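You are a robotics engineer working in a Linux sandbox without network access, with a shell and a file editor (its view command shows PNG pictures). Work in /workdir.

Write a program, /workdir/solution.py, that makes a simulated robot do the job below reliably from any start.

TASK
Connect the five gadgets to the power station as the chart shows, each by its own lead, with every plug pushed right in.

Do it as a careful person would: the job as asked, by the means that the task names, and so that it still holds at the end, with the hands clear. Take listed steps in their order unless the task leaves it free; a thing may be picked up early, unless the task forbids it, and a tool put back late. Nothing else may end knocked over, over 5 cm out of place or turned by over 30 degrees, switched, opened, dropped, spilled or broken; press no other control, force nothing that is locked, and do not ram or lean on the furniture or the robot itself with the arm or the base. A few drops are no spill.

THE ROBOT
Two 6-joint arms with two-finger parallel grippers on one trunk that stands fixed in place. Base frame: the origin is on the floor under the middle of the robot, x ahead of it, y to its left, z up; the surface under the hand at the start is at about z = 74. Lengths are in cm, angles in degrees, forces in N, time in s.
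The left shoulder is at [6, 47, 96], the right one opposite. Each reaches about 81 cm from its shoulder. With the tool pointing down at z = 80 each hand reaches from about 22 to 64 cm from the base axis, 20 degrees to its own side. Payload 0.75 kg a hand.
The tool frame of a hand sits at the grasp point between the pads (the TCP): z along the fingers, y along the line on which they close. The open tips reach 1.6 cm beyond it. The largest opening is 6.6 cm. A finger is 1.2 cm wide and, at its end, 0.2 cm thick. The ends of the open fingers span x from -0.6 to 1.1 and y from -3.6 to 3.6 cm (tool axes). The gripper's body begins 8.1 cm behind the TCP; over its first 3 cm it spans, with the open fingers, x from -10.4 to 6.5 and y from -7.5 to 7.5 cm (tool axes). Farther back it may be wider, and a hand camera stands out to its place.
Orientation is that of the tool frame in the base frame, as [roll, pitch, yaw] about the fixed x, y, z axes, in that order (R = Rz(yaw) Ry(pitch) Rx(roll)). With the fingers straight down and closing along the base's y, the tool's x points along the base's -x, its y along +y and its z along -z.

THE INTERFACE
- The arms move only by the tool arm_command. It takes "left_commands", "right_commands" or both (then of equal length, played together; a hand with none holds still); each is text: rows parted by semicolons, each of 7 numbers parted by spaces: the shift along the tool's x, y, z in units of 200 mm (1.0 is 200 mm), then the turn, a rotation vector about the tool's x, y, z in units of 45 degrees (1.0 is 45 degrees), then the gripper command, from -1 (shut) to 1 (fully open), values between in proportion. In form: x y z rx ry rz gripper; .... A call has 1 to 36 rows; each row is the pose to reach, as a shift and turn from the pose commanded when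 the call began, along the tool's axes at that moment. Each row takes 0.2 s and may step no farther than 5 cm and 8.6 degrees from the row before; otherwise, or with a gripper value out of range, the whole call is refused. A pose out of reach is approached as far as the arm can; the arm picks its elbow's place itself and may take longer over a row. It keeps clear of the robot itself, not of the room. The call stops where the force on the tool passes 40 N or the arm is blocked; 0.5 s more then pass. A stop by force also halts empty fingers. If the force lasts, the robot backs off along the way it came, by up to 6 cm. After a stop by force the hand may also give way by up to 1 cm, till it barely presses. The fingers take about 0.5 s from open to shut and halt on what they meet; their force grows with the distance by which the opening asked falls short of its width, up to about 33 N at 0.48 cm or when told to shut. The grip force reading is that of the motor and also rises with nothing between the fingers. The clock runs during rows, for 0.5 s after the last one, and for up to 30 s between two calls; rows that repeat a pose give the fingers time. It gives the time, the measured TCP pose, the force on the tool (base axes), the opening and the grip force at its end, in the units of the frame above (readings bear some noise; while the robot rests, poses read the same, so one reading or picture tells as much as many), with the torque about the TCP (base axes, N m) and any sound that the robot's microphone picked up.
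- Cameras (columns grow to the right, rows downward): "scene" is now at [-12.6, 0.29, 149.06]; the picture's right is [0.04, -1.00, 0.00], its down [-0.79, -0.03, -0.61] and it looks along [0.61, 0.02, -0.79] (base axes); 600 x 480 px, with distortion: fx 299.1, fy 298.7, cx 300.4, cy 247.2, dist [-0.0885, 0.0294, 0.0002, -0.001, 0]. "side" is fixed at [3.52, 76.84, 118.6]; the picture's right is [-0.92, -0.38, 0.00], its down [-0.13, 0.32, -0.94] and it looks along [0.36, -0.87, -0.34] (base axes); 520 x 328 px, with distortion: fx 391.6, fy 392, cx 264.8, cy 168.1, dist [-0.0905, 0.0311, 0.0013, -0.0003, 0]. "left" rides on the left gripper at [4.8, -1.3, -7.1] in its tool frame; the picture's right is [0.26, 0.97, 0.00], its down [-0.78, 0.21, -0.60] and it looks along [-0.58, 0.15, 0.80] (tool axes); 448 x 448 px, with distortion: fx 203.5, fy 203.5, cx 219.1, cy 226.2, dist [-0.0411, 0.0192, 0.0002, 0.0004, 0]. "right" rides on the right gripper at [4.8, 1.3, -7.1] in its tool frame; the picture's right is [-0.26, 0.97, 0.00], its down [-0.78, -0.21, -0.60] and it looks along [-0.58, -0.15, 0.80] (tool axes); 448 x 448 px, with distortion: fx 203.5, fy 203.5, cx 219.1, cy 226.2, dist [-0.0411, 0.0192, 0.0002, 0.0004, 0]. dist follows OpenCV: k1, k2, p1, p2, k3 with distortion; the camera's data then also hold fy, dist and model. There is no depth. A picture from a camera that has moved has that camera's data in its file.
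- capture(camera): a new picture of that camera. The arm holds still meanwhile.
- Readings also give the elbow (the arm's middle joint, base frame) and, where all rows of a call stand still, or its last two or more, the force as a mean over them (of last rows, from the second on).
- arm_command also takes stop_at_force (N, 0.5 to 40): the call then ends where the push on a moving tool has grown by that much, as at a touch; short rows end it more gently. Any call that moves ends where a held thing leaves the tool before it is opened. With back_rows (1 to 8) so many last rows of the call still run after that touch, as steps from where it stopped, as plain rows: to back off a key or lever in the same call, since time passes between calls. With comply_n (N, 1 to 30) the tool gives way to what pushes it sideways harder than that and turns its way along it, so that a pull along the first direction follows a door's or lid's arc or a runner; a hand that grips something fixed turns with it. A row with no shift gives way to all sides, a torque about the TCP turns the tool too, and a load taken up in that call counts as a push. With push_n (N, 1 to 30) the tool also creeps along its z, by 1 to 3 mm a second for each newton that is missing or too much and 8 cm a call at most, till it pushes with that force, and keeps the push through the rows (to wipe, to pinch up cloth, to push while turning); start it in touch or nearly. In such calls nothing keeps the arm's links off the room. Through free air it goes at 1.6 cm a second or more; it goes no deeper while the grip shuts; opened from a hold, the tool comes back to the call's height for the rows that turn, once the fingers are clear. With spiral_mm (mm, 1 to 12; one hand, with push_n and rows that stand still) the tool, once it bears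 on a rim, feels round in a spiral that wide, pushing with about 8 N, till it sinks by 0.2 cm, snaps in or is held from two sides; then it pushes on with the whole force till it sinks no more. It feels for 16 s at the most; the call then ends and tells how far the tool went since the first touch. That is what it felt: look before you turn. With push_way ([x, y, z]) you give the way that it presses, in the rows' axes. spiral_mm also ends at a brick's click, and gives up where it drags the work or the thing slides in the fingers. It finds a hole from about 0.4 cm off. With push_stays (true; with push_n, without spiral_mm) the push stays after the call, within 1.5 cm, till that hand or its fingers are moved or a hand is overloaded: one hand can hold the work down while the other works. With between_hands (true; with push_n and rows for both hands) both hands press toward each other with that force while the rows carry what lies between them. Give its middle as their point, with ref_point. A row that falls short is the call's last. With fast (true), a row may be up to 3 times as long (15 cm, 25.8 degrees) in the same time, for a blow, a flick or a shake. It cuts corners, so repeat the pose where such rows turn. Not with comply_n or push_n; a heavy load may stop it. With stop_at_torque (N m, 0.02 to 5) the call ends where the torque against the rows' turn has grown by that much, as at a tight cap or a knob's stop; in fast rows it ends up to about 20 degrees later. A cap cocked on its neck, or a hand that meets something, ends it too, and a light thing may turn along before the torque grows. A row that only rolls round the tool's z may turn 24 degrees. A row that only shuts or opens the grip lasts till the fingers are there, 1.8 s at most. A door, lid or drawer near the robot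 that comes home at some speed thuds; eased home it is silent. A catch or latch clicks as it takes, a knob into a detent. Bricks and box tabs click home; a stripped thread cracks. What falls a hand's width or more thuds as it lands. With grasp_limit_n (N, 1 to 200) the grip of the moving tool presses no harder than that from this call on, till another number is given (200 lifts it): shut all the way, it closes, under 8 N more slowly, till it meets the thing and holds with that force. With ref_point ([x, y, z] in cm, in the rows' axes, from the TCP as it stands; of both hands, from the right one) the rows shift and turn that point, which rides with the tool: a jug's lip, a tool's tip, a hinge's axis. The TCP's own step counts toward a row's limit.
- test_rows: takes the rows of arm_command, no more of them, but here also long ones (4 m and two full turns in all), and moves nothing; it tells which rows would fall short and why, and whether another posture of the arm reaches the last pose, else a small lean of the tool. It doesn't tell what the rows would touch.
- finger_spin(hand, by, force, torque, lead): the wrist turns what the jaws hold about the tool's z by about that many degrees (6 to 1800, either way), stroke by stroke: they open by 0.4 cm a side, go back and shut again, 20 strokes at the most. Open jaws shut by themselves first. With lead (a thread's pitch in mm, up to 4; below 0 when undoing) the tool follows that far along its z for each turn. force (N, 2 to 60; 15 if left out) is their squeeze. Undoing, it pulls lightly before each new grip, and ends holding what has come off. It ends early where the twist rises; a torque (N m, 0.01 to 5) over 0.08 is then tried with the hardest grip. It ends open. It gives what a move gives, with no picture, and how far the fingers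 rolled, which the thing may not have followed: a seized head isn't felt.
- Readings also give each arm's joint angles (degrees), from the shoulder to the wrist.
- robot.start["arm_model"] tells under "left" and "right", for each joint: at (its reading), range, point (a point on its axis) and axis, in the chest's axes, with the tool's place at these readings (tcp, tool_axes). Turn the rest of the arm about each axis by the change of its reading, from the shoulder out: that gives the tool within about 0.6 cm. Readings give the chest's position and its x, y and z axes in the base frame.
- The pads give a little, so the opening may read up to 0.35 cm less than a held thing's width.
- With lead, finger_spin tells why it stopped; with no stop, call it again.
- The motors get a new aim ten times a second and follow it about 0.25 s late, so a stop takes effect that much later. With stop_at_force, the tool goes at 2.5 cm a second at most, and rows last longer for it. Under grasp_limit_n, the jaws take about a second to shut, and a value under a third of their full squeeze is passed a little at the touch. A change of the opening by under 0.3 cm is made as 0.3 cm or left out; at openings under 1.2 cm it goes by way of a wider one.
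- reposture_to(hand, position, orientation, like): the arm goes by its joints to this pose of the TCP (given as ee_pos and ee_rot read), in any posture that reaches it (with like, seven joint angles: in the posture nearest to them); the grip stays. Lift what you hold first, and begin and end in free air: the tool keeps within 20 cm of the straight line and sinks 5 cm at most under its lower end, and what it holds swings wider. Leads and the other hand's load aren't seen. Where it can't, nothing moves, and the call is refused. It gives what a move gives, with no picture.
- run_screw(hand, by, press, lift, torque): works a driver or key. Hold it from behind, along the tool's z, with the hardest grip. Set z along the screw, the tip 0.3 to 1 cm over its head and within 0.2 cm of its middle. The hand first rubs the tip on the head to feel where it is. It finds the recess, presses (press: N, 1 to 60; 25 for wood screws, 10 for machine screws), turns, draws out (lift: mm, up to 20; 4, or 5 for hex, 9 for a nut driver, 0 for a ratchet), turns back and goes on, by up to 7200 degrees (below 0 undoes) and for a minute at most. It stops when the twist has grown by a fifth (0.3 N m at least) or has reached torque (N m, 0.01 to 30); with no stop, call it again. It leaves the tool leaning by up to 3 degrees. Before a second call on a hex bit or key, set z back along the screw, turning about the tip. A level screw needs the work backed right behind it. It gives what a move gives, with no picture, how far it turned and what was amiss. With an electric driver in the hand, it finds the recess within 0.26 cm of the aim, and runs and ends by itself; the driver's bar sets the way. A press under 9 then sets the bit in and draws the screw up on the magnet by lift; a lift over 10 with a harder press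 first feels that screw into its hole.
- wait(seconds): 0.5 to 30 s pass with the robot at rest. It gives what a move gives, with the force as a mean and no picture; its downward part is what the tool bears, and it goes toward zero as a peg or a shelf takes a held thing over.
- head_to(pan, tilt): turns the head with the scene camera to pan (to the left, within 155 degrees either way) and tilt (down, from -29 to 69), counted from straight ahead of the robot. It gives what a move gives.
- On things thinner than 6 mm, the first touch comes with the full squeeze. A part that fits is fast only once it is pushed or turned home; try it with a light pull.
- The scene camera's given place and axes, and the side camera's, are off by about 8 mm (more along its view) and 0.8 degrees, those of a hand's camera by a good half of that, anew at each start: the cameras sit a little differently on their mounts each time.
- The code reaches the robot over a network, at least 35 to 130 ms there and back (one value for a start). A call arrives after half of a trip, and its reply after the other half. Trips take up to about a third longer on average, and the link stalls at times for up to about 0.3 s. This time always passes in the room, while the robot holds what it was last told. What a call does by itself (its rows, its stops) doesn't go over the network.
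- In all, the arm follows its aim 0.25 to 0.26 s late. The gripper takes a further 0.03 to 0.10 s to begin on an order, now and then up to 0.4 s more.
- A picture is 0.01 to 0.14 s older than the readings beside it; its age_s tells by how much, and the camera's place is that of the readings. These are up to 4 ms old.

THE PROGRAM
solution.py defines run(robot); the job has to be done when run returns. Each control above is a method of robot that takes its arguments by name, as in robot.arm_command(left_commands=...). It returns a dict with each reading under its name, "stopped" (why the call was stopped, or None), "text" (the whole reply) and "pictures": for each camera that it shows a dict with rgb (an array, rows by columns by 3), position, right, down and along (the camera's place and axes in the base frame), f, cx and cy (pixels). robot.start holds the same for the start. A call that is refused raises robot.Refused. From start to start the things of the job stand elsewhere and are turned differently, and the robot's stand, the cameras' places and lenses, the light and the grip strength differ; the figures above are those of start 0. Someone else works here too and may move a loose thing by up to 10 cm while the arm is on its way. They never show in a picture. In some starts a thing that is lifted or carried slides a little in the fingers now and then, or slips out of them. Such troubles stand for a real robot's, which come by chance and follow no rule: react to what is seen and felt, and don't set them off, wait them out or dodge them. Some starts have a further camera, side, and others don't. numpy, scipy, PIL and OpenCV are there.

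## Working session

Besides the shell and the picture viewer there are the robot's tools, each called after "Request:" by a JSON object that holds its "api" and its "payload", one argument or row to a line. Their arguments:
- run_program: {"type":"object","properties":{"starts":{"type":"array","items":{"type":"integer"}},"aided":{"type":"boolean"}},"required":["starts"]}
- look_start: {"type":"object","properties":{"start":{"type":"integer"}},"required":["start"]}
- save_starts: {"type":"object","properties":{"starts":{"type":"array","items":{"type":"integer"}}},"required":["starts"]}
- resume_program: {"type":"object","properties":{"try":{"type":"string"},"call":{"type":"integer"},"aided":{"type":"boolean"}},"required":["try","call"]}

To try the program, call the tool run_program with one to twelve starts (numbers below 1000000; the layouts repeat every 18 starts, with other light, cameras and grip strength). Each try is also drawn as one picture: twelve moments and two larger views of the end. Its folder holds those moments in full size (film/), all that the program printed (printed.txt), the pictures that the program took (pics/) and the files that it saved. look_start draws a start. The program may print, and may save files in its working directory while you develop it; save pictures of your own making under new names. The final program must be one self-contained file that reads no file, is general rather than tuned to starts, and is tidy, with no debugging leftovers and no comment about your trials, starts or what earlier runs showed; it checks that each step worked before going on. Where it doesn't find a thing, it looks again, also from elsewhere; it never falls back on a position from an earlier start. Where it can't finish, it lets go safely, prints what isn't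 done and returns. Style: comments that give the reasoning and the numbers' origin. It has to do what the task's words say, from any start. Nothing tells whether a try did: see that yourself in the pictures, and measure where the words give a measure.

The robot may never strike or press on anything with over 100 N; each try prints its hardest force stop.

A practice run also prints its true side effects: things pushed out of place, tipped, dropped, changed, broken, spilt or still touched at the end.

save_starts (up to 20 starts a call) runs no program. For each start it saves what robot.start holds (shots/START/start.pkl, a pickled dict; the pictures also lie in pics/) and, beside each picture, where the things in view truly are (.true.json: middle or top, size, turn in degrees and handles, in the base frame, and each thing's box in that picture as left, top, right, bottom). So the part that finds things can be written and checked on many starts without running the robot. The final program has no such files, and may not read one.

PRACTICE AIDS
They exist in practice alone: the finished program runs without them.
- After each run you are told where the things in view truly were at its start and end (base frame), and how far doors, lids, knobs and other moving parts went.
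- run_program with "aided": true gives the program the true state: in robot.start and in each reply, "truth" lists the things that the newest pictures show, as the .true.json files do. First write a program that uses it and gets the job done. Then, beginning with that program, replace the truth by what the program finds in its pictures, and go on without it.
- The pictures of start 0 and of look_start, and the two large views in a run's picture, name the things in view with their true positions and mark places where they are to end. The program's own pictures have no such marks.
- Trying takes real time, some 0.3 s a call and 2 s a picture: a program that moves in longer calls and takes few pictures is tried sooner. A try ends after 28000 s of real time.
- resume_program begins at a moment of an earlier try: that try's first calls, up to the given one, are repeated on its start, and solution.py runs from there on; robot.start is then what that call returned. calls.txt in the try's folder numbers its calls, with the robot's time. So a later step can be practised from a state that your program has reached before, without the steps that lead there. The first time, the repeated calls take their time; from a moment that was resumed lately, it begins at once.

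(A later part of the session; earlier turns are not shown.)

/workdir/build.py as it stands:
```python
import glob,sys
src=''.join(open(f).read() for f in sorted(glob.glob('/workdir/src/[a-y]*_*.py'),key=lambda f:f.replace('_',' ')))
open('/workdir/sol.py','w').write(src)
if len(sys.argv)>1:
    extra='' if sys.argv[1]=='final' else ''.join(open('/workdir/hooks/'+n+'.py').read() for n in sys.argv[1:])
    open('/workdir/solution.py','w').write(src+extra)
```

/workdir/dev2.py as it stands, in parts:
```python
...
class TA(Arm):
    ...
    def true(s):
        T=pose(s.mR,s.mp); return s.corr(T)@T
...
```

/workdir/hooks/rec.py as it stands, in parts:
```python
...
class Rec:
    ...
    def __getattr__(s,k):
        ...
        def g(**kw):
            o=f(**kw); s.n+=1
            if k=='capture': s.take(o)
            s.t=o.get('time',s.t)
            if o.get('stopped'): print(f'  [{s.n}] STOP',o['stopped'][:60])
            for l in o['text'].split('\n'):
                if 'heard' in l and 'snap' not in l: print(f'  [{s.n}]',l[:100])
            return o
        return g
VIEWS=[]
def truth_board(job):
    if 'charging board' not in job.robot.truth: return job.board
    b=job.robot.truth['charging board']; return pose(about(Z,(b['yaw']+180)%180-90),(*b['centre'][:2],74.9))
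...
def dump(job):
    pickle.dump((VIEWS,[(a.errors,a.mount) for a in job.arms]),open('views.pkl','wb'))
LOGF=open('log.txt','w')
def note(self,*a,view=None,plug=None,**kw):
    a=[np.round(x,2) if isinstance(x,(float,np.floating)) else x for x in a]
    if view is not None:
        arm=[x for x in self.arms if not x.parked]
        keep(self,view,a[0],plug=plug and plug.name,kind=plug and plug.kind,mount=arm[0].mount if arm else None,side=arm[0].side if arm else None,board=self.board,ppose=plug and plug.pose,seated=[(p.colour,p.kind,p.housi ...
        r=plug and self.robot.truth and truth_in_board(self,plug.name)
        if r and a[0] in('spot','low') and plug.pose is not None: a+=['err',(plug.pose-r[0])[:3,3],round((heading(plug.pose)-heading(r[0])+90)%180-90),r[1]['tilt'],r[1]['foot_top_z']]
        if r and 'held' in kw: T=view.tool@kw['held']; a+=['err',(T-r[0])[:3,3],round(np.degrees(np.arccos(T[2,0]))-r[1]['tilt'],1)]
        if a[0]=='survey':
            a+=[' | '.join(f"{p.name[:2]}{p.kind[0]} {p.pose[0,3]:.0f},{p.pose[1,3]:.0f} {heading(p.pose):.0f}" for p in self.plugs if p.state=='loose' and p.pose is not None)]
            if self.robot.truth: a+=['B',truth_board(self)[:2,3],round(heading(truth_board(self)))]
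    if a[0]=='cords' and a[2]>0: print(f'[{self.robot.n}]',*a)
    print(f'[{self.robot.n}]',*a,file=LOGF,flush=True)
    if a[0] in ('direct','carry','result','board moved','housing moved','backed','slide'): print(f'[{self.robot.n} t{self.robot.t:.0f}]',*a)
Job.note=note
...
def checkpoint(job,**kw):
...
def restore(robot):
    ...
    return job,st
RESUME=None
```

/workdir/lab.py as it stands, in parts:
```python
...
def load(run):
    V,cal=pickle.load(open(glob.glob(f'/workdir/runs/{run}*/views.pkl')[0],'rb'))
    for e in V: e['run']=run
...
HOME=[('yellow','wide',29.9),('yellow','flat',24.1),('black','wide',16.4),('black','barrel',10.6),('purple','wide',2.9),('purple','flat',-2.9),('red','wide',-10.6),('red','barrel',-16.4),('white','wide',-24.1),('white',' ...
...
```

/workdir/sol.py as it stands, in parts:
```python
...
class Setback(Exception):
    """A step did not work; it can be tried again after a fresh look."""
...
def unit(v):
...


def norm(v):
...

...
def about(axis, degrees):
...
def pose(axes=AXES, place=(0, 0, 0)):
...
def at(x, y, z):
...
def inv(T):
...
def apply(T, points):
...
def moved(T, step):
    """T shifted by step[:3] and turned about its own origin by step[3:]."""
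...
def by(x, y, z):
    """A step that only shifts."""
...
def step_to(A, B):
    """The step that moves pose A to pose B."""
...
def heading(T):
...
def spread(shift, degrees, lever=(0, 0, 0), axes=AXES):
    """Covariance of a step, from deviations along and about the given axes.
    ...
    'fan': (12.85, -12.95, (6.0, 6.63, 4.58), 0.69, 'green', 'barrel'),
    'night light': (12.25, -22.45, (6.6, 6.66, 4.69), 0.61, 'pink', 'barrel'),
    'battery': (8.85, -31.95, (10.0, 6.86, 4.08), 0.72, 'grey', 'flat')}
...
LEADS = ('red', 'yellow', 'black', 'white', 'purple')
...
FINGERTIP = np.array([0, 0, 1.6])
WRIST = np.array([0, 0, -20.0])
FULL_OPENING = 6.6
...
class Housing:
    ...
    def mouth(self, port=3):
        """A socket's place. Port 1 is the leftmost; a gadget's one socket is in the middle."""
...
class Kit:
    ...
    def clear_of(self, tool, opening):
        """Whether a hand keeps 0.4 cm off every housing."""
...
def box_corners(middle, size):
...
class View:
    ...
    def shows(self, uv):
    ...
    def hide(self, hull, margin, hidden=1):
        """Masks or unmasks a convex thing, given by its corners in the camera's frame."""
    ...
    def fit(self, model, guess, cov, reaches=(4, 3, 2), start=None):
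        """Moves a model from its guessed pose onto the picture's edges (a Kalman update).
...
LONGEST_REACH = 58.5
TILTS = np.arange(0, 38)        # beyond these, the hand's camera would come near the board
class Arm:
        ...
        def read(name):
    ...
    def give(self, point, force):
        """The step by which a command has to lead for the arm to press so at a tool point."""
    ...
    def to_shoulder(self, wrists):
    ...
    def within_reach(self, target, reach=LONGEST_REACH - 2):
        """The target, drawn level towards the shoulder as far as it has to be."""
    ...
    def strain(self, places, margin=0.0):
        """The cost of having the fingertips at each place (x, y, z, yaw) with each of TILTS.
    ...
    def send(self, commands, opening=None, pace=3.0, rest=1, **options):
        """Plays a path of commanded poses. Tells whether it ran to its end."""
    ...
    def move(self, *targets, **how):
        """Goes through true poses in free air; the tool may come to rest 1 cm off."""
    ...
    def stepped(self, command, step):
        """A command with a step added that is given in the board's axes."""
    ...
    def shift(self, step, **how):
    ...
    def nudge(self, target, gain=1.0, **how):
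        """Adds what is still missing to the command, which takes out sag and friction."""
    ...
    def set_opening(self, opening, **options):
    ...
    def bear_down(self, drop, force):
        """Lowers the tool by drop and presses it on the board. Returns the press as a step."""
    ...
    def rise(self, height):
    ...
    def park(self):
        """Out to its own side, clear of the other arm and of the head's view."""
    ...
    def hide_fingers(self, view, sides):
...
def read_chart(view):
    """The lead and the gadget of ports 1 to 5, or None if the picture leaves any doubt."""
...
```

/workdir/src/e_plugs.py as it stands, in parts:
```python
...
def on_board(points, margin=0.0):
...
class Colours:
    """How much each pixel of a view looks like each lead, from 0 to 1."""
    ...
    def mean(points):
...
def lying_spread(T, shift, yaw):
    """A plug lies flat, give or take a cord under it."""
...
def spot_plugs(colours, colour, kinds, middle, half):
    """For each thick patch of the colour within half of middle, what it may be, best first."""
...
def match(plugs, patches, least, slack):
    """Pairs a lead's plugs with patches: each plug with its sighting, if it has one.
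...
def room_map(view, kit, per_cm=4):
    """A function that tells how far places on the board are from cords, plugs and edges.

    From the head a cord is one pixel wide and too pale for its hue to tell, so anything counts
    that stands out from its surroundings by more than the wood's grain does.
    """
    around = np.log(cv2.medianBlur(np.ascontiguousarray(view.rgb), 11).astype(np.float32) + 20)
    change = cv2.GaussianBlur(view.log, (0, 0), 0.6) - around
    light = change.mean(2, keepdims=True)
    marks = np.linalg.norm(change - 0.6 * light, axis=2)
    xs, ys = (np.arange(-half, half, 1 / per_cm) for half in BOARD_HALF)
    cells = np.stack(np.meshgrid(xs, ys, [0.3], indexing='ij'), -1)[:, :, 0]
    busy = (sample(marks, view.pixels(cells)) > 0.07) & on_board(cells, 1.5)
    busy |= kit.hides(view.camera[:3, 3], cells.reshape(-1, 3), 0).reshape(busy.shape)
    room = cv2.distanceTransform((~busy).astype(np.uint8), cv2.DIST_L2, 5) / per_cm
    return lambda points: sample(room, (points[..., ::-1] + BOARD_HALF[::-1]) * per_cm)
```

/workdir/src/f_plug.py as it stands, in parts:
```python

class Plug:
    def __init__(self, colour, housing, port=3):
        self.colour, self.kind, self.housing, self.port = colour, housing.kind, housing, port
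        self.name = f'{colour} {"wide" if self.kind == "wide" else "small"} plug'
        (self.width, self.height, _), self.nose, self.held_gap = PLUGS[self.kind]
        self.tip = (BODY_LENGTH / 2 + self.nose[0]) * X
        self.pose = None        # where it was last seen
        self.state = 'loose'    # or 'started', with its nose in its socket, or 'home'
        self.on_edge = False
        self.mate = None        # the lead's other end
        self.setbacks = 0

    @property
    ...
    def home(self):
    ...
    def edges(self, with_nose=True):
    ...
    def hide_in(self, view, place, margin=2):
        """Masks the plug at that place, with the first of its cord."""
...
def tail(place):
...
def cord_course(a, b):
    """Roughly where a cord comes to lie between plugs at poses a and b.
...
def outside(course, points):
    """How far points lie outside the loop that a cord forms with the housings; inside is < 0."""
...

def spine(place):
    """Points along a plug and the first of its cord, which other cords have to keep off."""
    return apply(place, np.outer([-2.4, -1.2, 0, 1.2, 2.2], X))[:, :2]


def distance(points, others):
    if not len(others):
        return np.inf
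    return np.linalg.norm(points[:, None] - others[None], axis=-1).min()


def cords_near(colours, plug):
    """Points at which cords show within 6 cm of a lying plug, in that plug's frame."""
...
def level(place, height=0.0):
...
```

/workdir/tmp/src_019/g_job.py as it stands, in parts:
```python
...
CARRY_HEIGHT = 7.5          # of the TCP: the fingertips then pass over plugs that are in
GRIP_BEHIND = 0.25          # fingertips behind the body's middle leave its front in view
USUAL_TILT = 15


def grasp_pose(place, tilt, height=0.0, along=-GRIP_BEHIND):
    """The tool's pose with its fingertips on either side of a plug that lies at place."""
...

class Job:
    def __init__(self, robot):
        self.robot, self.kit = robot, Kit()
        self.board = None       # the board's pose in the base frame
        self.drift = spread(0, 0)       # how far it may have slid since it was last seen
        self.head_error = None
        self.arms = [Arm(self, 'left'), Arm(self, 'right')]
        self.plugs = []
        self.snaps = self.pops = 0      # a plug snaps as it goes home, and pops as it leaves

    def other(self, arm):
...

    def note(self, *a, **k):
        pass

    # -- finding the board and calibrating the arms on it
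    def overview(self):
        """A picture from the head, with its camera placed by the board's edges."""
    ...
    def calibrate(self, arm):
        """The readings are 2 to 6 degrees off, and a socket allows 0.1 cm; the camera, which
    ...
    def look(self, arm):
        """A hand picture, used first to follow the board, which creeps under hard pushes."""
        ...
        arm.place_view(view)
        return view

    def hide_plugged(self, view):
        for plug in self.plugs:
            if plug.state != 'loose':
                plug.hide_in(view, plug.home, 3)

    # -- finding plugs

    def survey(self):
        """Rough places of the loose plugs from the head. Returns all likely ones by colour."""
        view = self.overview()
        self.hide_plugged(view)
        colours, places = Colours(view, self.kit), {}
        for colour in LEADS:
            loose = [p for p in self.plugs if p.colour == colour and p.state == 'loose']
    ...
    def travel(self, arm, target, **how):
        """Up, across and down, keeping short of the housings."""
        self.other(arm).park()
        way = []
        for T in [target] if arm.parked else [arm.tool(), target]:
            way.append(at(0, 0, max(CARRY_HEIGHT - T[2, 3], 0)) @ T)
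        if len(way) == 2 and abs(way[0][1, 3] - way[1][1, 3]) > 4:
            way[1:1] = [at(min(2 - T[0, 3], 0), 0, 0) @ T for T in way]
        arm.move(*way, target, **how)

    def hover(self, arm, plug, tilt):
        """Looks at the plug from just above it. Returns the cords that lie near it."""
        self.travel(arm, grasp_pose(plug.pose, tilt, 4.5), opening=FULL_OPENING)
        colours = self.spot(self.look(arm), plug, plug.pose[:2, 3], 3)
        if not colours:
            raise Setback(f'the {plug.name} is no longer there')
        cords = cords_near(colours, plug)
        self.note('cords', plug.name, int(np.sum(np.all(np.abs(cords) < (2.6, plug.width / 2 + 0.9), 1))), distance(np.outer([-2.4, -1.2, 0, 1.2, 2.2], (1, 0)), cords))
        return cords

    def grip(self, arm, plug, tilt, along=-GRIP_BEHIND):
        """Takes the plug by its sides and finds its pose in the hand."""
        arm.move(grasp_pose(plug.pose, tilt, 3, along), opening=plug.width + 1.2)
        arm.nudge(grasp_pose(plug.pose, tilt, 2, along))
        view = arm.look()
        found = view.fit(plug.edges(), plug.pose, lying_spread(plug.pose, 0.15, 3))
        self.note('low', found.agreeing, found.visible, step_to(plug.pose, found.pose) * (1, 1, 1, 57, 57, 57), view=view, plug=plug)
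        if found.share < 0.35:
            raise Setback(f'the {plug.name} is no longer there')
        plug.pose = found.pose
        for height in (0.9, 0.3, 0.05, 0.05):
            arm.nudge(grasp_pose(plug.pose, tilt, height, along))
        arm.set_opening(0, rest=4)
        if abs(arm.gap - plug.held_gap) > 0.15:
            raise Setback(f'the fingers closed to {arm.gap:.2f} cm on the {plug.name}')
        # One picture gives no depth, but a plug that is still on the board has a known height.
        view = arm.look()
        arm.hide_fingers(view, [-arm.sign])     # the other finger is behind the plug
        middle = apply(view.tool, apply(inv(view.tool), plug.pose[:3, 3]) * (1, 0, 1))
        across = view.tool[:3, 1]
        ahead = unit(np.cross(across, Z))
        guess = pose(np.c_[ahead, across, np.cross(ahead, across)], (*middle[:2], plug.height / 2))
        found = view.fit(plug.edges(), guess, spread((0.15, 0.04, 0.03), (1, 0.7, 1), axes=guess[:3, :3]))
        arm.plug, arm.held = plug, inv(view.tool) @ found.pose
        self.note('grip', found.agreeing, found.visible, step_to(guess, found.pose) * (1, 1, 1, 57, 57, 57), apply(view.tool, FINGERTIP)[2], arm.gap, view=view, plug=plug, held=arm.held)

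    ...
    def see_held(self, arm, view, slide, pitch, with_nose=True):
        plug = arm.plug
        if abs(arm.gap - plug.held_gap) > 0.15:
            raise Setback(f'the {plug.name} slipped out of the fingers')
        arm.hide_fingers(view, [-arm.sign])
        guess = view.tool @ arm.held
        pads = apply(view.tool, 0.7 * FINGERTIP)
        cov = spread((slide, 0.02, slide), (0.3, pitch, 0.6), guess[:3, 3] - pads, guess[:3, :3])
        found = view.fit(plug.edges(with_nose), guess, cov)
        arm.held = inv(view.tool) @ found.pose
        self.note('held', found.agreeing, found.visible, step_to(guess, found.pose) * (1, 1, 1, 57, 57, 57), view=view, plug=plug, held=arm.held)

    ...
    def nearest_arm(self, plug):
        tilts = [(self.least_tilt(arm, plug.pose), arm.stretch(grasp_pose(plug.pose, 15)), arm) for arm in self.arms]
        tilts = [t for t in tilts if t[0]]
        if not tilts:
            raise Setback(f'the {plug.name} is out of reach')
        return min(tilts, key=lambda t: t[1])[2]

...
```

View /workdir/tmp/b.png

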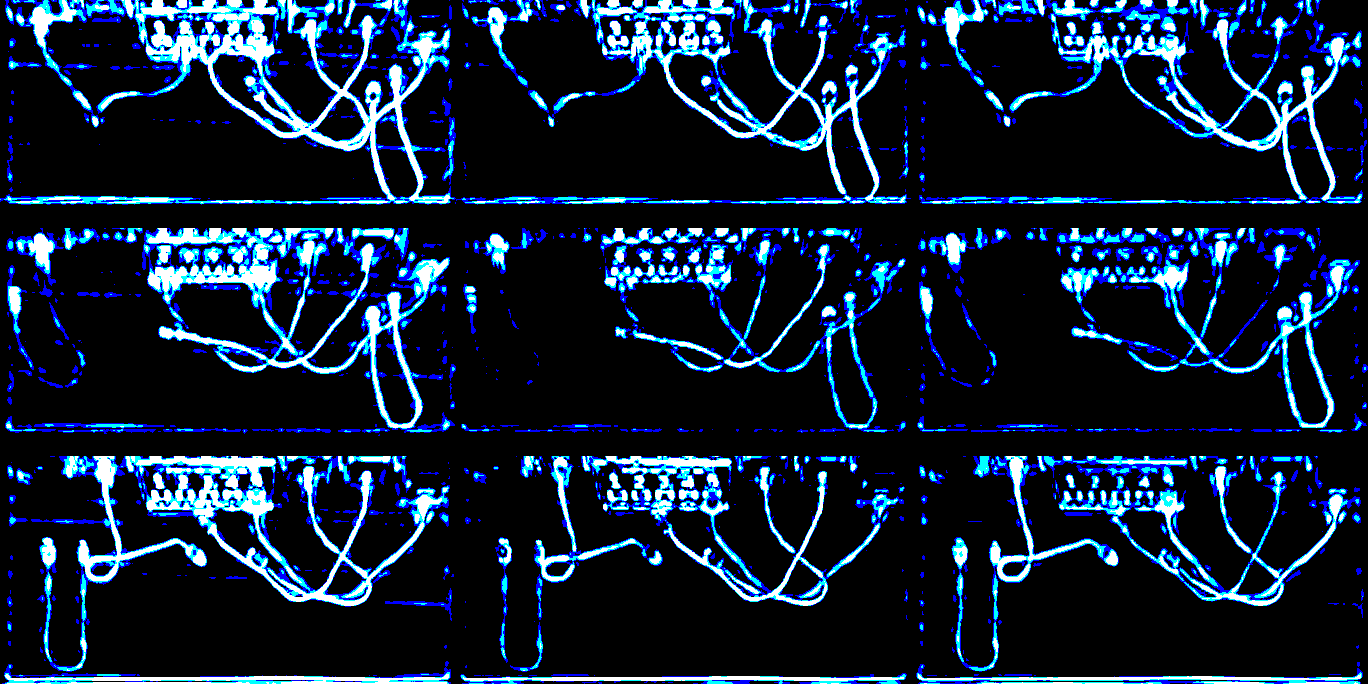

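```bash
cd /workdir; python3 - <<'EOF'
s=open('src/e_plugs.py').read()
a=s.index("    around = np.log(cv2.medianBlur(np.asc"); b=s.index("    xs, ys = (np.arange(-half")
s=s[:a]+'''    around = np.log(cv2.medianBlur(np.ascontiguousarray(view.rgb), 7).astype(np.float32) + 20)
    change = view.log - cv2.GaussianBlur(around, (0, 0), 0.7)
    marks = np.linalg.norm(change - 0.82 * change.mean(2, keepdims=True), axis=2)
'''+s[b:]
s=s.replace("> 0.07) & on_board(cells, 1.5)","> 0.045) & on_board(cells, 2)")
open('src/e_plugs.py','w').write(s)

s=open('src/g_job.py').read()
head=s[:s.index("    # -- finding plugs")]
head=head.replace("USUAL_TILT = 15\n","")
head=head.replace('''class Job:''','''def footing(place, height=0.0):
    """The fingertips' x, y, z and yaw at a plug that lies at place."""
    return np.array([*place[:2, 3], height, heading(place)])


class Job:''')
head=head.replace("        self.plugs = []\n","        self.plugs = []\n        self.room = None        # see room_map\n")
head=head.replace('''    def note(self, *a, **k):
        pass
''','''    def note(self, *a, **k): pass  #D
''')
open('src/g_job.py','w').write(head)
EOF
cat > src/h_find.py <<'EOF'
    # -- finding plugs

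    def survey(self):
        """Rough places of the loose plugs from the head. Returns all likely ones by colour."""
        view = self.overview()
        self.room = room_map(view, self.kit)
        self.hide_plugged(view)
        colours, places = Colours(view, self.kit), {}
        for colour in LEADS:
            loose = [p for p in self.plugs if p.colour == colour and p.state == 'loose']
            if not loose:
                continue
            patches = spot_plugs(colours, colour, [p.kind for p in loose], (-5, 0), 45)
            places[colour] = [p[0].pose[:2, 3] for p in patches if p[0].score > 0.35]
            for plug, sighting in match(loose, patches, 0.45, 0.3):
                plug.pose = sighting.pose
        self.note('survey', view=view)
        return places

    def look_at(self, place):
        """Holds the fingertips of the arm that reaches best 7 cm over a place, and looks."""
        over = at(min(place[0], 2), place[1], 0)

        def trouble(choice):
            arm, target = choice
            return max(norm(arm.to_shoulder(apply(target, WRIST))), LONGEST_REACH - 3) + arm.parked / 2

        arm, target = min(((arm, grasp_pose(over, tilt, 7, 0)) for tilt in (15, 25)
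                           for arm in self.arms), key=trouble)
        self.travel(arm, arm.within_reach(target), opening=FULL_OPENING)
        return self.look(arm)

    def spot(self, view, plug, middle, half):
        """Looks for the plug around middle, noting its mate too if that shows."""
        self.hide_plugged(view)
        colours = Colours(view, self.kit)
        ends = [p for p in (plug, plug.mate) if p.state == 'loose']
        patches = spot_plugs(colours, plug.colour, [p.kind for p in ends], middle, half)
        for patch in patches: self.note('patch', [(s.kind, s.on_edge, round(float(s.score), 2)) for s in patch], patch[0].pose[:3, 3], heading(patch[0].pose))  #D
        found = dict(match(ends, patches, 0.55, 0.15))
        for end, sighting in found.items():
            end.pose, end.on_edge = sighting.pose, sighting.on_edge
        self.note('spot', view=view, plug=plug)
        return colours if plug in found else None

    def find(self, plug):
        """Looks where the plug was, then where the head sees its colour, then everywhere."""
        def places():
            if plug.pose is not None:
                yield plug.pose[:2, 3]
            yield from self.survey()[plug.colour]
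            yield from itertools.product((0, -11), (30, 15, 0, -15, -30))

        looked = []
        for place in places():
            if all(norm(np.subtract(place, p)) > 3 for p in looked):
                looked.append(place)
                if self.spot(self.look_at(place), plug, place, 10):
                    return
        raise Setback(f'the {plug.name} is not to be seen')

EOF
cat > src/i_grip.py <<'EOF'
    # -- taking and leaving a plug

    def travel(self, arm, target, **how):
        """Up, across and down, keeping short of the housings."""
        self.other(arm).park()
        way = []
        for T in [target] if arm.parked else [arm.tool(), target]:
            way.append(arm.within_reach(at(0, 0, max(CARRY_HEIGHT - T[2, 3], 0)) @ T, LONGEST_REACH))
        if len(way) == 2 and abs(way[0][1, 3] - way[1][1, 3]) > 4:
            way[1:1] = [at(min(2 - T[0, 3], 0), 0, 0) @ T for T in way]
        arm.move(*way, target, **how)

    def hover(self, arm, plug, tilt):
        """Looks at the plug from just above it. Returns the cords that lie near it."""
        self.travel(arm, grasp_pose(plug.pose, tilt, 4.5), opening=FULL_OPENING)
        colours = self.spot(self.look(arm), plug, plug.pose[:2, 3], 3)
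        if not colours:
            raise Setback(f'the {plug.name} is no longer there')
        cords = cords_near(colours, plug)
        self.note('cords', plug.name, int(np.sum(np.all(np.abs(cords) < (1.2, plug.width / 2 + 0.9), 1))), distance(np.outer([-2.4, -1.2, 0, 1.2, 2.2], (1, 0)), cords))
        return cords

    def grip(self, arm, plug, tilt, along=-GRIP_BEHIND):
        """Takes the plug by its sides, level and with its underside even with the fingertips.

        A picture can tell neither its pitch nor its height well enough, and its cord may
        hold its tail up. So it is first held lightly and pressed flat on the board.
        """
        def tips():
            return apply(arm.tool(), FINGERTIP)[2]

        arm.move(grasp_pose(plug.pose, tilt, 3, along), opening=plug.width + 1.2)
        arm.nudge(grasp_pose(plug.pose, tilt, 2, along))
        view = arm.look()
        found = view.fit(plug.edges(), plug.pose, lying_spread(plug.pose, 0.15, 3))
        self.note('low', found.agreeing, found.visible, step_to(plug.pose, found.pose) * (1, 1, 1, 57, 57, 57), view=view, plug=plug)
        if found.share < 0.3:
            raise Setback(f'the {plug.name} is no longer there')
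        plug.pose = found.pose
        for height in (0.9, 0.5):
            arm.nudge(grasp_pose(plug.pose, tilt, height, along))
        press = arm.bear_down(tips(), 5)
        floor = tips()
        arm.shift(by(0, 0, 0.45) - press)
        for _ in range(2):
            arm.nudge(grasp_pose(plug.pose, tilt, floor + 0.45, along))
        above = tips() - floor  #D
        arm.set_opening(0, grasp_limit_n=3)
        light = arm.gap  #D
        press = arm.bear_down(tips() - floor, 9)
        arm.set_opening(0, grasp_limit_n=200)
        self.note('grip', round(floor, 2), round(above, 2), round(tips() - floor, 2), light, arm.gap)
        tool, floor = arm.tool(), min(floor, tips())
        middle = apply(tool, apply(inv(tool), plug.pose[:3, 3]) * (1, 0, 1))
        ahead = unit(np.cross(tool[:3, 1], Z))
        lies = pose(np.c_[ahead, tool[:3, 1], np.cross(ahead, tool[:3, 1])],
                    (*middle[:2], floor + plug.height / 2))
        arm.shift(-press)
        if abs(arm.gap - plug.held_gap) > 0.15:
            raise Setback(f'the fingers closed to {arm.gap:.2f} cm on the {plug.name}')
        arm.plug, arm.held = plug, inv(tool) @ lies

    def pick(self, arm, plug, tilt):
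        self.hover(arm, plug, tilt)
        self.grip(arm, plug, tilt)
        arm.shift(by(0, 0, 3), pace=1.5)
        self.see_held(arm, arm.look(), 0.2)

    def see_held(self, arm, view, slide, with_nose=True):
        plug = arm.plug
        if abs(arm.gap - plug.held_gap) > 0.15:
            raise Setback(f'the {plug.name} slipped out of the fingers')
        guess = view.tool @ arm.held
        arm.hide_fingers(view, [-arm.sign])     # the other finger is behind the plug
        rear = box_corners(np.array([-1.9, 0, -0.2]), (1.4, plug.width, plug.height - 0.4))
        view.hide(apply(inv(view.camera) @ guess, rear), 4, 0)
        cov = spread((slide, 0.03, 0.01), (0.3, 0.3, 0.6), axes=guess[:3, :3])
        found = view.fit(plug.edges(with_nose), guess, cov)
        arm.held = inv(view.tool) @ found.pose
        self.note('held', found.agreeing, found.visible, step_to(guess, found.pose) * (1, 1, 1, 57, 57, 57), view=view, plug=plug, held=arm.held)

    def put_down(self, arm, place):
        def tool_for(height):
            return level(place, height + arm.plug.height / 2) @ inv(arm.held)

        self.travel(arm, tool_for(2.5), pace=2)
        for height in (1.2, 0.4, 0.1):
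            arm.nudge(tool_for(height))
        self.release(arm)

    def release(self, arm):
        plug = arm.plug
        plug.pose = arm.tool() @ arm.held
        arm.plug = arm.held = None
        arm.set_opening(plug.width + 1.3)
        arm.shift(by(-0.5, 0, 5.5), pace=2)

EOF
cat > src/j_insert.py <<'EOF'
    # -- plugging in

    def see_socket(self, arm, socket, cov, far_off=False):
        view, plug = arm.look(), arm.plug
        self.hide_plugged(view)
        plug.hide_in(view, view.tool @ arm.held)
        cov = cov + spread(0.025, 0.15, lever=socket[:3, 3] - view.camera[:3, 3])
        found = (view.search if far_off else view.fit)(plug.socket_edges, socket, cov)
        self.note('socket', found.agreeing, found.visible, step_to(plug.socket, found.pose) * (1, 1, 1, 57, 57, 57), np.sqrt(np.diag(found.cov)[:3]), view=view, plug=plug, socket=found.pose)
        if found.share < 0.3:
            raise Setback(f'the {plug.housing.name} is not where it was')
        self.see_held(arm, view, 0.02, norm((view.tool @ arm.held - socket)[:3, 3]) > 5)
        return found.pose, found.cov

    @staticmethod
    def facing(arm, socket, short, up=0.0):
        """The tool's pose with the plug's tip so far short of a socket and above its axis."""
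        return level(socket, socket[2, 3] + up) @ at(-short, 0, 0) @ pose(about(Y, -PITCH[0])) @ at(-arm.plug.tip[0], 0, 0) @ inv(arm.held)

    def find_socket(self, arm):
        """Looks at the socket on the way to it, and feels for the board under it.

        Looking down at 45 degrees, the camera can hardly tell lower from farther. The board
        settles that, since the socket's height over it is known.
        """
        plug = arm.plug
        socket, height = plug.socket, plug.socket[2, 3]
        PITCH[0] = 0  #D
        self.travel(arm, self.facing(arm, socket, 6.5, 3), pace=2)
        cov = self.drift + spread(0.22, (0.3, 0.3, 1))
        socket, cov = self.see_socket(arm, socket, cov, True)
        arm.move(self.facing(arm, socket, 5.5, 1.2))
        for short in (4.2, 2.6, 1.5):
            for _ in range(2):
                arm.nudge(self.facing(arm, socket, short))
            socket, cov = self.see_socket(arm, socket, cov)

        def underside():
            return (arm.tool() @ arm.held)[2, 3] - plug.height / 2

        for over in (0.9, 0.5):
            arm.nudge(self.facing(arm, socket, 1.5, over + plug.height / 2 - height), pace=1)
        press = arm.bear_down(underside() + height - socket[2, 3], 5)
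        error = underside() + height - socket[2, 3]
        self.note('floor', underside(), error, np.sqrt(cov[2, 2]))
        arm.shift(by(0, 0, height - plug.height / 2) - press, pace=1)
        gain = cov[2] / (cov[2, 2] + 0.02 ** 2)
        socket, cov = moved(socket, gain * error), cov - np.outer(gain, cov[2])
        for _ in range(2):
            arm.nudge(self.facing(arm, socket, 1.2))
        seen, _ = self.see_socket(arm, socket, cov)
        return level(seen, socket[2, 3])

    def line_up(self, arm, socket):
        """Brings the plug's tip to the socket's mouth."""
        for short in (1, 0.7, 0.45, 0.3, 0.2, 0.2, 0.2, 0.2):
            # Steps that go only part of the way sideways average out the motors' scatter.
            target = self.facing(arm, socket, short)
            arm.nudge(target, np.array([1, .7, .7, .7, .7, .7]))
            if short == 0.2 and np.all(np.abs(step_to(arm.tool(), target)[1:3]) < 0.04):
                break

    def push(self, arm, socket):
        """Feeds the nose in gently, then presses it home. Returns how far it got."""
        plug, snaps, way = arm.plug, self.snaps, socket[:3, 0]

        def tip():
            return apply(inv(socket) @ arm.tool() @ arm.held, plug.tip)

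        def lead(force):
            return arm.give(arm.held[:3, 3], force * way)

        def follow(command, gone):
            back_in_line = step_to(arm.tool(), self.facing(arm, socket, -tip()[0]))
            return arm.stepped(command, by(*gone * way) + 0.5 * back_in_line)

        arm.shift(by(*0.25 * way))
        pressing, depth, steady = 0, 0, arm.command
        for force in (2, 4, 6) + (8,) * 12:
            gone, depth = tip()[0] - depth, tip()[0]
            self.note('push', pressing, tip(), step_to(arm.tool(), self.facing(arm, socket, 0))[3:] * 57)
            if (force == pressing and gone < 0.2) or norm(tip()[1:]) > 0.4 or self.snaps > snaps:
                break
            steady = arm.stepped(follow(steady, max(gone, 0)), lead(force - pressing))
            pressing = force
            arm.send([steady], rest=3)
        first = depth
        for force in (15, 18, 21, 24, 27, 30, 33, 36):
            missed = force > 18 and depth < min(first + 0.06, 0.3)
            if self.snaps > snaps or missed or norm(tip()[1:]) > 0.4 or depth > first + 1.6:
                break
            peak = arm.stepped(steady, lead(force - pressing))
            if not arm.send([peak] * 3 + [steady], pace=4.9, rest=1) and self.snaps == snaps:
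                arm.send([steady])
            gone, depth = tip()[0] - depth, tip()[0]
            self.note('push', force, tip(), step_to(arm.tool(), self.facing(arm, socket, 0))[3:] * 57)
            steady = follow(steady, gone)
        self.drift = self.drift + spread((0.2, 0.1, 0), (0, 0, 0.2))
        arm.send([arm.stepped(steady, -lead(pressing))], rest=2)
        result = 'home' if self.snaps > snaps else 'missed' if missed else 'stuck'
        self.note('result', plug.name, result, view=arm.look(), plug=plug, held=arm.held)
        return result

    def insert(self, arm):
        plug = arm.plug
        socket = self.find_socket(arm)
        dz, PITCH[0] = self.tweak()  #D
        socket = socket @ at(0, 0, dz)  #D
        for aside, up in ((0, 0), (0, -0.15), (0, 0.15), (0.13, -0.05), (-0.13, -0.05), (0, -0.3)):
            self.line_up(arm, socket @ at(0, aside, up))
            self.note('aim', plug.name, dz, PITCH[0], socket[:3, 3], view=(v := arm.look()), plug=plug, held=arm.held)
            result = self.push(arm, socket @ at(0, aside, up))
            if result == 'home':
                plug.state = 'home'
                return self.release(arm)
            arm.shift(by(*-1.6 * socket[:3, 0]), pace=0.5, rest=3)
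            if result == 'stuck':
                break
        raise Setback(f'the {plug.name} did not go into its socket')

EOF
cat > src/k_plan.py <<'EOF'
    # -- choosing arms, places and the order

    def strain_at(self, arm, plug):
        """The arm's strain at the lying plug with each of TILTS."""
        clear = [self.kit.clear_of(grasp_pose(plug.pose, tilt), 3) for tilt in TILTS]
        return np.where(clear, arm.strain(footing(plug.pose)), np.inf)

    def strain_inserting(self, arm, plug):
        """The same at its socket. Under 12 degrees, the hand's body would near the housings."""
        height = plug.home[2, 3] - plug.height / 2
        return np.where(TILTS < 12, np.inf, arm.strain(footing(plug.home, height)))

    def carry(self, plug, wished_y, loops=()):
        """Lays the plug on a free place near wished_y and outside the loops, from which an
        arm can take it to its socket."""
        places = np.array(list(itertools.product(np.arange(-15, 3.1), np.arange(-32, 32.1, 0.5),
                                                 [0], range(-45, 46, 15))), float)
        ahead = np.c_[np.cos(np.radians(places[:, 3])), np.sin(np.radians(places[:, 3]))]
        spines = places[:, None, :2] + SPINE[:, None] * ahead[:, None]
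        room = self.room(spines).min(1)
        for course in loops:
            noses, index = np.unique(np.round(2 * spines[:, -1]) / 2, axis=0, return_inverse=True)
            room = np.minimum(room, outside(course, noses)[index.ravel()] - LOOP_MARGIN)
        cost = (np.maximum(3 - room, 0) ** 2 + np.abs(places[:, 3]) / 40
                + np.abs(places[:, 1] - wished_y) / 4 + np.abs(places[:, 0] - plug.pose[0, 3]) / 20)
        if plug.mate.pose is not None:
            span = np.linalg.norm(spines[:, 0] - tail(plug.mate.pose), axis=1)
            cost += np.maximum(span - EASY_SPAN + 4, 0)
        # A plug may spring a little from where it is laid, so the taker needs reach to spare.
        taking = [(arm.strain(places, 1.0) + self.strain_inserting(arm, plug)).min(1) for arm in self.arms]
        cost += np.minimum(np.min(taking, 0), 30) / 2
        giving = np.array([arm.strain(places) + self.strain_at(arm, plug) for arm in self.arms])
        total = cost[:, None] + giving / 4
        side, k, tilt = np.unravel_index(np.argmin(total), total.shape)
        if not np.isfinite(total[side, k, tilt]):
            raise Setback(f'the {plug.name} is out of reach')
        arm, (x, y, _, yaw) = self.arms[side], places[k]
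        self.note('carry', plug.name, arm.side, TILTS[tilt], places[k], 'room', room[k], 'cost', total[side, k, tilt])
        self.pick(arm, plug, TILTS[tilt])
        self.put_down(arm, pose(about(Z, yaw), (x, y, 0)))

    def connect(self, plug):
        """Plugs it in, or lays it where the arm that reaches its socket better can take it."""
        inserting = np.array([self.strain_inserting(arm, plug) for arm in self.arms])
        total = inserting + [self.strain_at(arm, plug) for arm in self.arms]
        side, tilt = np.unravel_index(np.argmin(total), total.shape)
        if total[side, tilt] > inserting.min() + (4 if plug.carried else 2.5):
            plug.carried += 1
            return self.carry(plug, plug.socket[1, 3])
        self.note('direct', plug.name, self.arms[side].side, TILTS[tilt], total[side, tilt])
        self.pick(self.arms[side], plug, TILTS[tilt])
        self.insert(self.arms[side])

    def under(self, course, plug):
        """The loose plugs of other leads over which the plug's cord would lie on that course."""
        return [p for p in self.plugs if p.colour != plug.colour and p.state == 'loose'
                and p.pose is not None and outside(course, [p.pose[:2, 3]])[0] < 1.2]

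    def next_step(self, waiting):
        """Chooses a plug and what to do with it.

        A plug that is carried out of another lead's loop hooks that cord and pulls it out of
        its socket. So a loop's place is cleared first, and the lead goes first whose loop
        would shut in the fewest plugs that belong outside it.
        """
        def loop(plug):
            return cord_course(plug.home, plug.mate.home)

        def shut_in(plug):
            return [p for p in self.under(loop(plug), plug) if outside(loop(plug), [tail(p.home)])[0] > 0]

        def lead_on(plug):
            """How far its socket is on its own side of its mate; below 0 the cord has to cross."""
            mate = plug.mate.pose[1, 3]
            return (plug.socket[1, 3] - mate) * np.sign(plug.pose[1, 3] - mate)

        def span(plug):
            return norm(tail(plug.home) - tail(plug.mate.pose))

        first = min(waiting, key=lambda p: (len(shut_in(p)), p.mate.state == 'loose'))
        in_the_way = [p for p in shut_in(first) + self.under(loop(first), first) if p in waiting]
        for plug in in_the_way[:1]:
            if lead_on(plug) > 0 and span(plug) < EASY_SPAN and not self.under(cord_course(plug.home, plug.mate.pose), plug):
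                return plug, self.connect
            loops = [loop(p) for p in waiting if p.colour != plug.colour]
            towards = plug.pose[1, 3] + np.clip(plug.socket[1, 3] - plug.pose[1, 3], -4, 4)
            return plug, lambda p: self.carry(p, towards, loops)
        ends = [p for p in (first, first.mate) if p in waiting]
        plug = min(ends, key=lambda p: (0, span(p)) if lead_on(p) > 0 else (1, lead_on(p)))
        if len(ends) == 2 and span(plug) > EASY_SPAN:     # it would drag its mate along
            beyond = plug.mate.socket[1, 3] + 6 * np.sign(plug.socket[1, 3] - plug.mate.socket[1, 3])
            return plug, lambda p: self.carry(p, beyond)
        return plug, self.connect

    def let_go(self, arm):
        if arm.parked:
            return
        if arm.plug and abs(arm.gap - arm.plug.held_gap) < 0.3:
            self.put_down(arm, arm.plug.pose)
        arm.plug = arm.held = None
        if arm.opening == 0:
            arm.set_opening(3, grasp_limit_n=200)
        arm.rise(CARRY_HEIGHT)

    def prepare(self):
        view = self.overview()
        chart = read_chart(view)
        self.note('chart', chart and ' '.join(a[0] + b[0] for a, b in chart), view=view)
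        if not chart:
            raise Setback('the chart could not be read')
        for port, (colour, name) in enumerate(chart, 1):
            gadget = next(g for g in self.kit.gadgets if g.name == name)
            ends = Plug(colour, self.kit.station, port), Plug(colour, gadget)
            ends[0].mate, ends[1].mate = ends[::-1]
            self.plugs += ends
        for arm in self.arms:
            self.calibrate(arm)

    def work(self):
        for _ in range(22):
            self.checkpoint()  #D
            waiting = [p for p in self.plugs if p.state != 'home' and p.setbacks < 3]
            if not waiting:
                break
            self.survey()
            plug = None
            try:
                for plug in waiting:
                    if plug.pose is None:
                        self.find(plug)
                plug, action = self.next_step(waiting)
                self.find(plug)
                action(plug)
            except Setback as setback:
                print(f'Setback: {setback}.')
                plug.setbacks += 1
                for arm in self.arms:
                    self.let_go(arm)
        self.survey()
EOF
python3 - <<'EOF'
s=open('/workdir/src/g_job.py').read()
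s=s.replace("GRIP_BEHIND = 0.25 ","EASY_SPAN = 34              # ends of a cord that lie farther apart than this pull at each other\nLOOP_MARGIN = 2.5\nPITCH = [0]  #D\nGRIP_BEHIND = 0.25 ")
open('/workdir/src/g_job.py','w').write(s)
s=open('/workdir/src/f_plug.py').read()
s=s.replace("        self.setbacks = 0\n","        self.setbacks = self.carried = 0\n")
a=s.index("def spine(place):"); b=s.index("def distance(")
s=s[:a]+s[b:]
s=s.replace("class Plug:","# Points along a plug and the first of its cord, which other cords have to keep off.\nSPINE = np.array([-2.4, -1.2, 0, 1.2, 2.2])\n\n\nclass Plug:")
open('/workdir/src/f_plug.py','w').write(s)
s=open('/workdir/hooks/rec.py').read()
s=s.replace("    if a[0] in ('direct','carry','result','board moved','housing moved','backed','slide'): print(f'[{self.robot.n} t{self.robot.t:.0f}]',*a)","    if a[0] in ('board moved','housing moved','slide') or (a[0]=='result' and a[2]!='home'): print(f'[{self.robot.n}]',*a[:4])\n    if a[0] in('direct','carry'): SEQ.append(a[1][0]+a[1].split()[1][0]+('' if a[0]=='direct' else '~'))")
s=s.replace("VIEWS=[]","VIEWS=[];SEQ=[]").replace("    if a[0]=='cords' and a[2]>0: print(f'[{self.robot.n}]',*a)\n","")
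s=s.replace("            if o.get('stopped'): print(f'  [{s.n}] STOP',o['stopped'][:60])","            if o.get('stopped'): print(f'[{s.n}] STOP',o['stopped'][:90],file=LOGF)")
s=s.replace("                if 'heard' in l and 'snap' not in l: print(f'  [{s.n}]',l[:100])","                if 'heard' in l: print(f'[{s.n}]',l[:100],file=LOGF)\n                if 'heard' in l and 'snap' not in l: print(f'  [{s.n}]',l[:100])")
s=s.replace("RESUME=None","Job.checkpoint=checkpoint\nRESUME=None")
open('/workdir/hooks/rec.py','w').write(s)
EOF
cat > hooks/main.py <<'EOF'

def run(robot):
    t0=time.time()
    job=restore(robot)[0] if RESUME else Job(Rec(robot))
    rng=np.random.default_rng(int(abs(job.arms[0].given_mount[0,3])*1e6))
    job.tweak=lambda: (float(rng.choice([0,-0.12])),float(rng.choice([0,3])))
    try:
        if not RESUME: job.prepare()
        job.work()
    finally:
        dump(job); print(*SEQ); print('real',round(time.time()-t0),'sim',job.robot.t,'calls',job.robot.n,'home',sum(p.state=='home' for p in job.plugs),'pops',job.pops)
EOF
python3 build.py rec main; cat > tmp/simplan.py <<'EOF'
# dry run of the planner on ideal states
from lab import *
class R: pass
def go(k):
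    st=pickle.load(open(f'shots/{k}/start.pkl','rb')); r=R(); r.start=st; job=Job(r)
    import json; t=json.load(open(glob.glob(f'shots/{k}/pics/*scene*.true.json')[0])); t=t if isinstance(t,list) else t['things']
    b=[x for x in t if x['name']=='charging board'][0]; job.board=pose(about(Z,(b['yaw']+180)%180-90),(*b['centre'][:2],74.9))
    H={h.name:h for h in job.kit.housings}
    for p,(c,g) in enumerate([('red','fan'),('yellow','speaker'),('black','night light'),('white','clock'),('purple','battery')]):
        a,b_=Plug(c,H['station'],p+1),Plug(c,H[g]); a.mate,b_.mate=b_,a; job.plugs+=[a,b_]
    for p in job.plugs: p.pose=at(0.93,[y for c,kd,y in HOME if c==p.colour and kd==p.kind][0],0.4)
    out=[]; cur={}
    def pick(arm,plug,tilt): cur.update(p=plug,s=f'{plug.name[0]}{plug.name.split()[1][0]}{arm.side[0].upper()}{tilt}')
    def put(arm,place): cur['p'].pose=place; out.append(cur['s']+f'>{place[0,3]:.0f},{place[1,3]:.0f},{heading(place):.0f}')
    def ins(arm): p=cur['p']; p.pose=p.home; p.state='home'; out.append(cur['s'])
    job.pick,job.put_down,job.insert=pick,put,ins
    for _ in range(20):
        w=[p for p in job.plugs if p.state!='home']
        if not w: break
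        pts=np.vstack([np.vstack([cord_course(p.pose,p.mate.pose),apply(p.pose,np.outer(SPINE,X))[:,:2]]) for p in job.plugs])
        from scipy.spatial import cKDTree; tr=cKDTree(pts); job.room=lambda P: tr.query(P)[0]-0.4
        plug,act=job.next_step(w); act(plug)
    print(k,job.board[:2,3].round(0),*out)
for k in sys.argv[1:]: go(int(k))
EOF
time ./py tmp/simplan.py 0 1 2 3 5 12
```

```text
0 [38. -2.] psR15>-14,-7,0 pwR15 rsR15 rwR15>-6,8,0 rwL15 bsL15>0,-2,0 bwL15 bsR15 ywL15 ysL15 wwR15 wsR37>-10,20,45 wsL15 psR15
1 [44.  4.] psL15>-14,-7,0 pwL37 rsR23 rwR34>-11,7,15 rwL15 bsL15>-12,-2,0 bwL15 bsR15 ywL15 ysL15 wwR15>-11,-2,0 wwL24 wsR37>-15,14,45 wsL15 psR15
2 [38. -7.] psR15>-14,-7,0 pwR15 rsR15 rwR15>1,8,0 rwL15 bsR17>1,-2,0 bwL19>1,3,0 ywL18 ysL15 bwR15 bsR15 wwR15 wsR37>0,20,30 wsL15 psR15
3 [43.  3.] psL15>-14,-7,0 pwL15>-3,-4,0 pwR25 rsR15 rwR26>-11,7,15 rwL15 bsL15>-12,-2,0 bwL15 bsR15 ywL15 ysL15 wwR15>-11,-2,0 wwL24 wsR37>-15,16,45 wsL15 psR15
5 [44. -6.] psR15>-14,-7,0 pwR15 rsR15 rwR15>-6,8,0 rwL19 bsL15>-14,-2,0 bwL15>-12,3,0 ywL31 ysL15 bwR26 bsR15 wwR15 wsR37>-13,20,30 wsL15 psR15
12 [44. -7.] psR15>-14,-7,0 pwR15 rsR15 rwR15>-2,8,0 rwL23 bsR31>1,-2,0 bwL31>2,3,-15 ywL37 ysL15 bwR20 bsR15 wwR15 wsR30>-11,20,30 wsL16 psR15
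real	0m9.379s
user	0m8.322s
sys	0m0.657s
```

```bash
cd /workdir; ls; wc -l src/* hooks/*; cat build.py
```

```text
__pycache__
ba.py
build.py
chart.py
dev.py
dev2.py
dyn.py
fing.py
fing2.py
fing3.py
gt.py
hooks
kin.py
kin2.py
lab.py
pics
py
rect.py
runs
scn.py
shots
sol.py
solution.py
src
start0
tmp
tools.py
vis.py
   98 src/a_geom.py
  213 src/b_things.py
  140 src/c_view.py
  231 src/d_arm.py
  180 src/e_plugs.py
   52 src/f2_chart.py
   90 src/f_plug.py
  161 src/g_job.py
   61 src/h_find.py
   97 src/i_grip.py
  120 src/j_insert.py
  139 src/k_plan.py
   45 hooks/aid.py
   11 hooks/main.py
   35 hooks/plan.py
   16 hooks/pop.py
   26 hooks/px.py
   23 hooks/px0.py
   74 hooks/rec.py
 1812 total
import glob,sys
src=''.join(open(f).read() for f in sorted(glob.glob('/workdir/src/[a-y]*_*.py'),key=lambda f:f.replace('_',' ')))
open('/workdir/sol.py','w').write(src)
if len(sys.argv)>1:
    extra='' if sys.argv[1]=='final' else ''.join(open('/workdir/hooks/'+n+'.py').read() for n in sys.argv[1:])
    open('/workdir/solution.py','w').write(src+extra)
```

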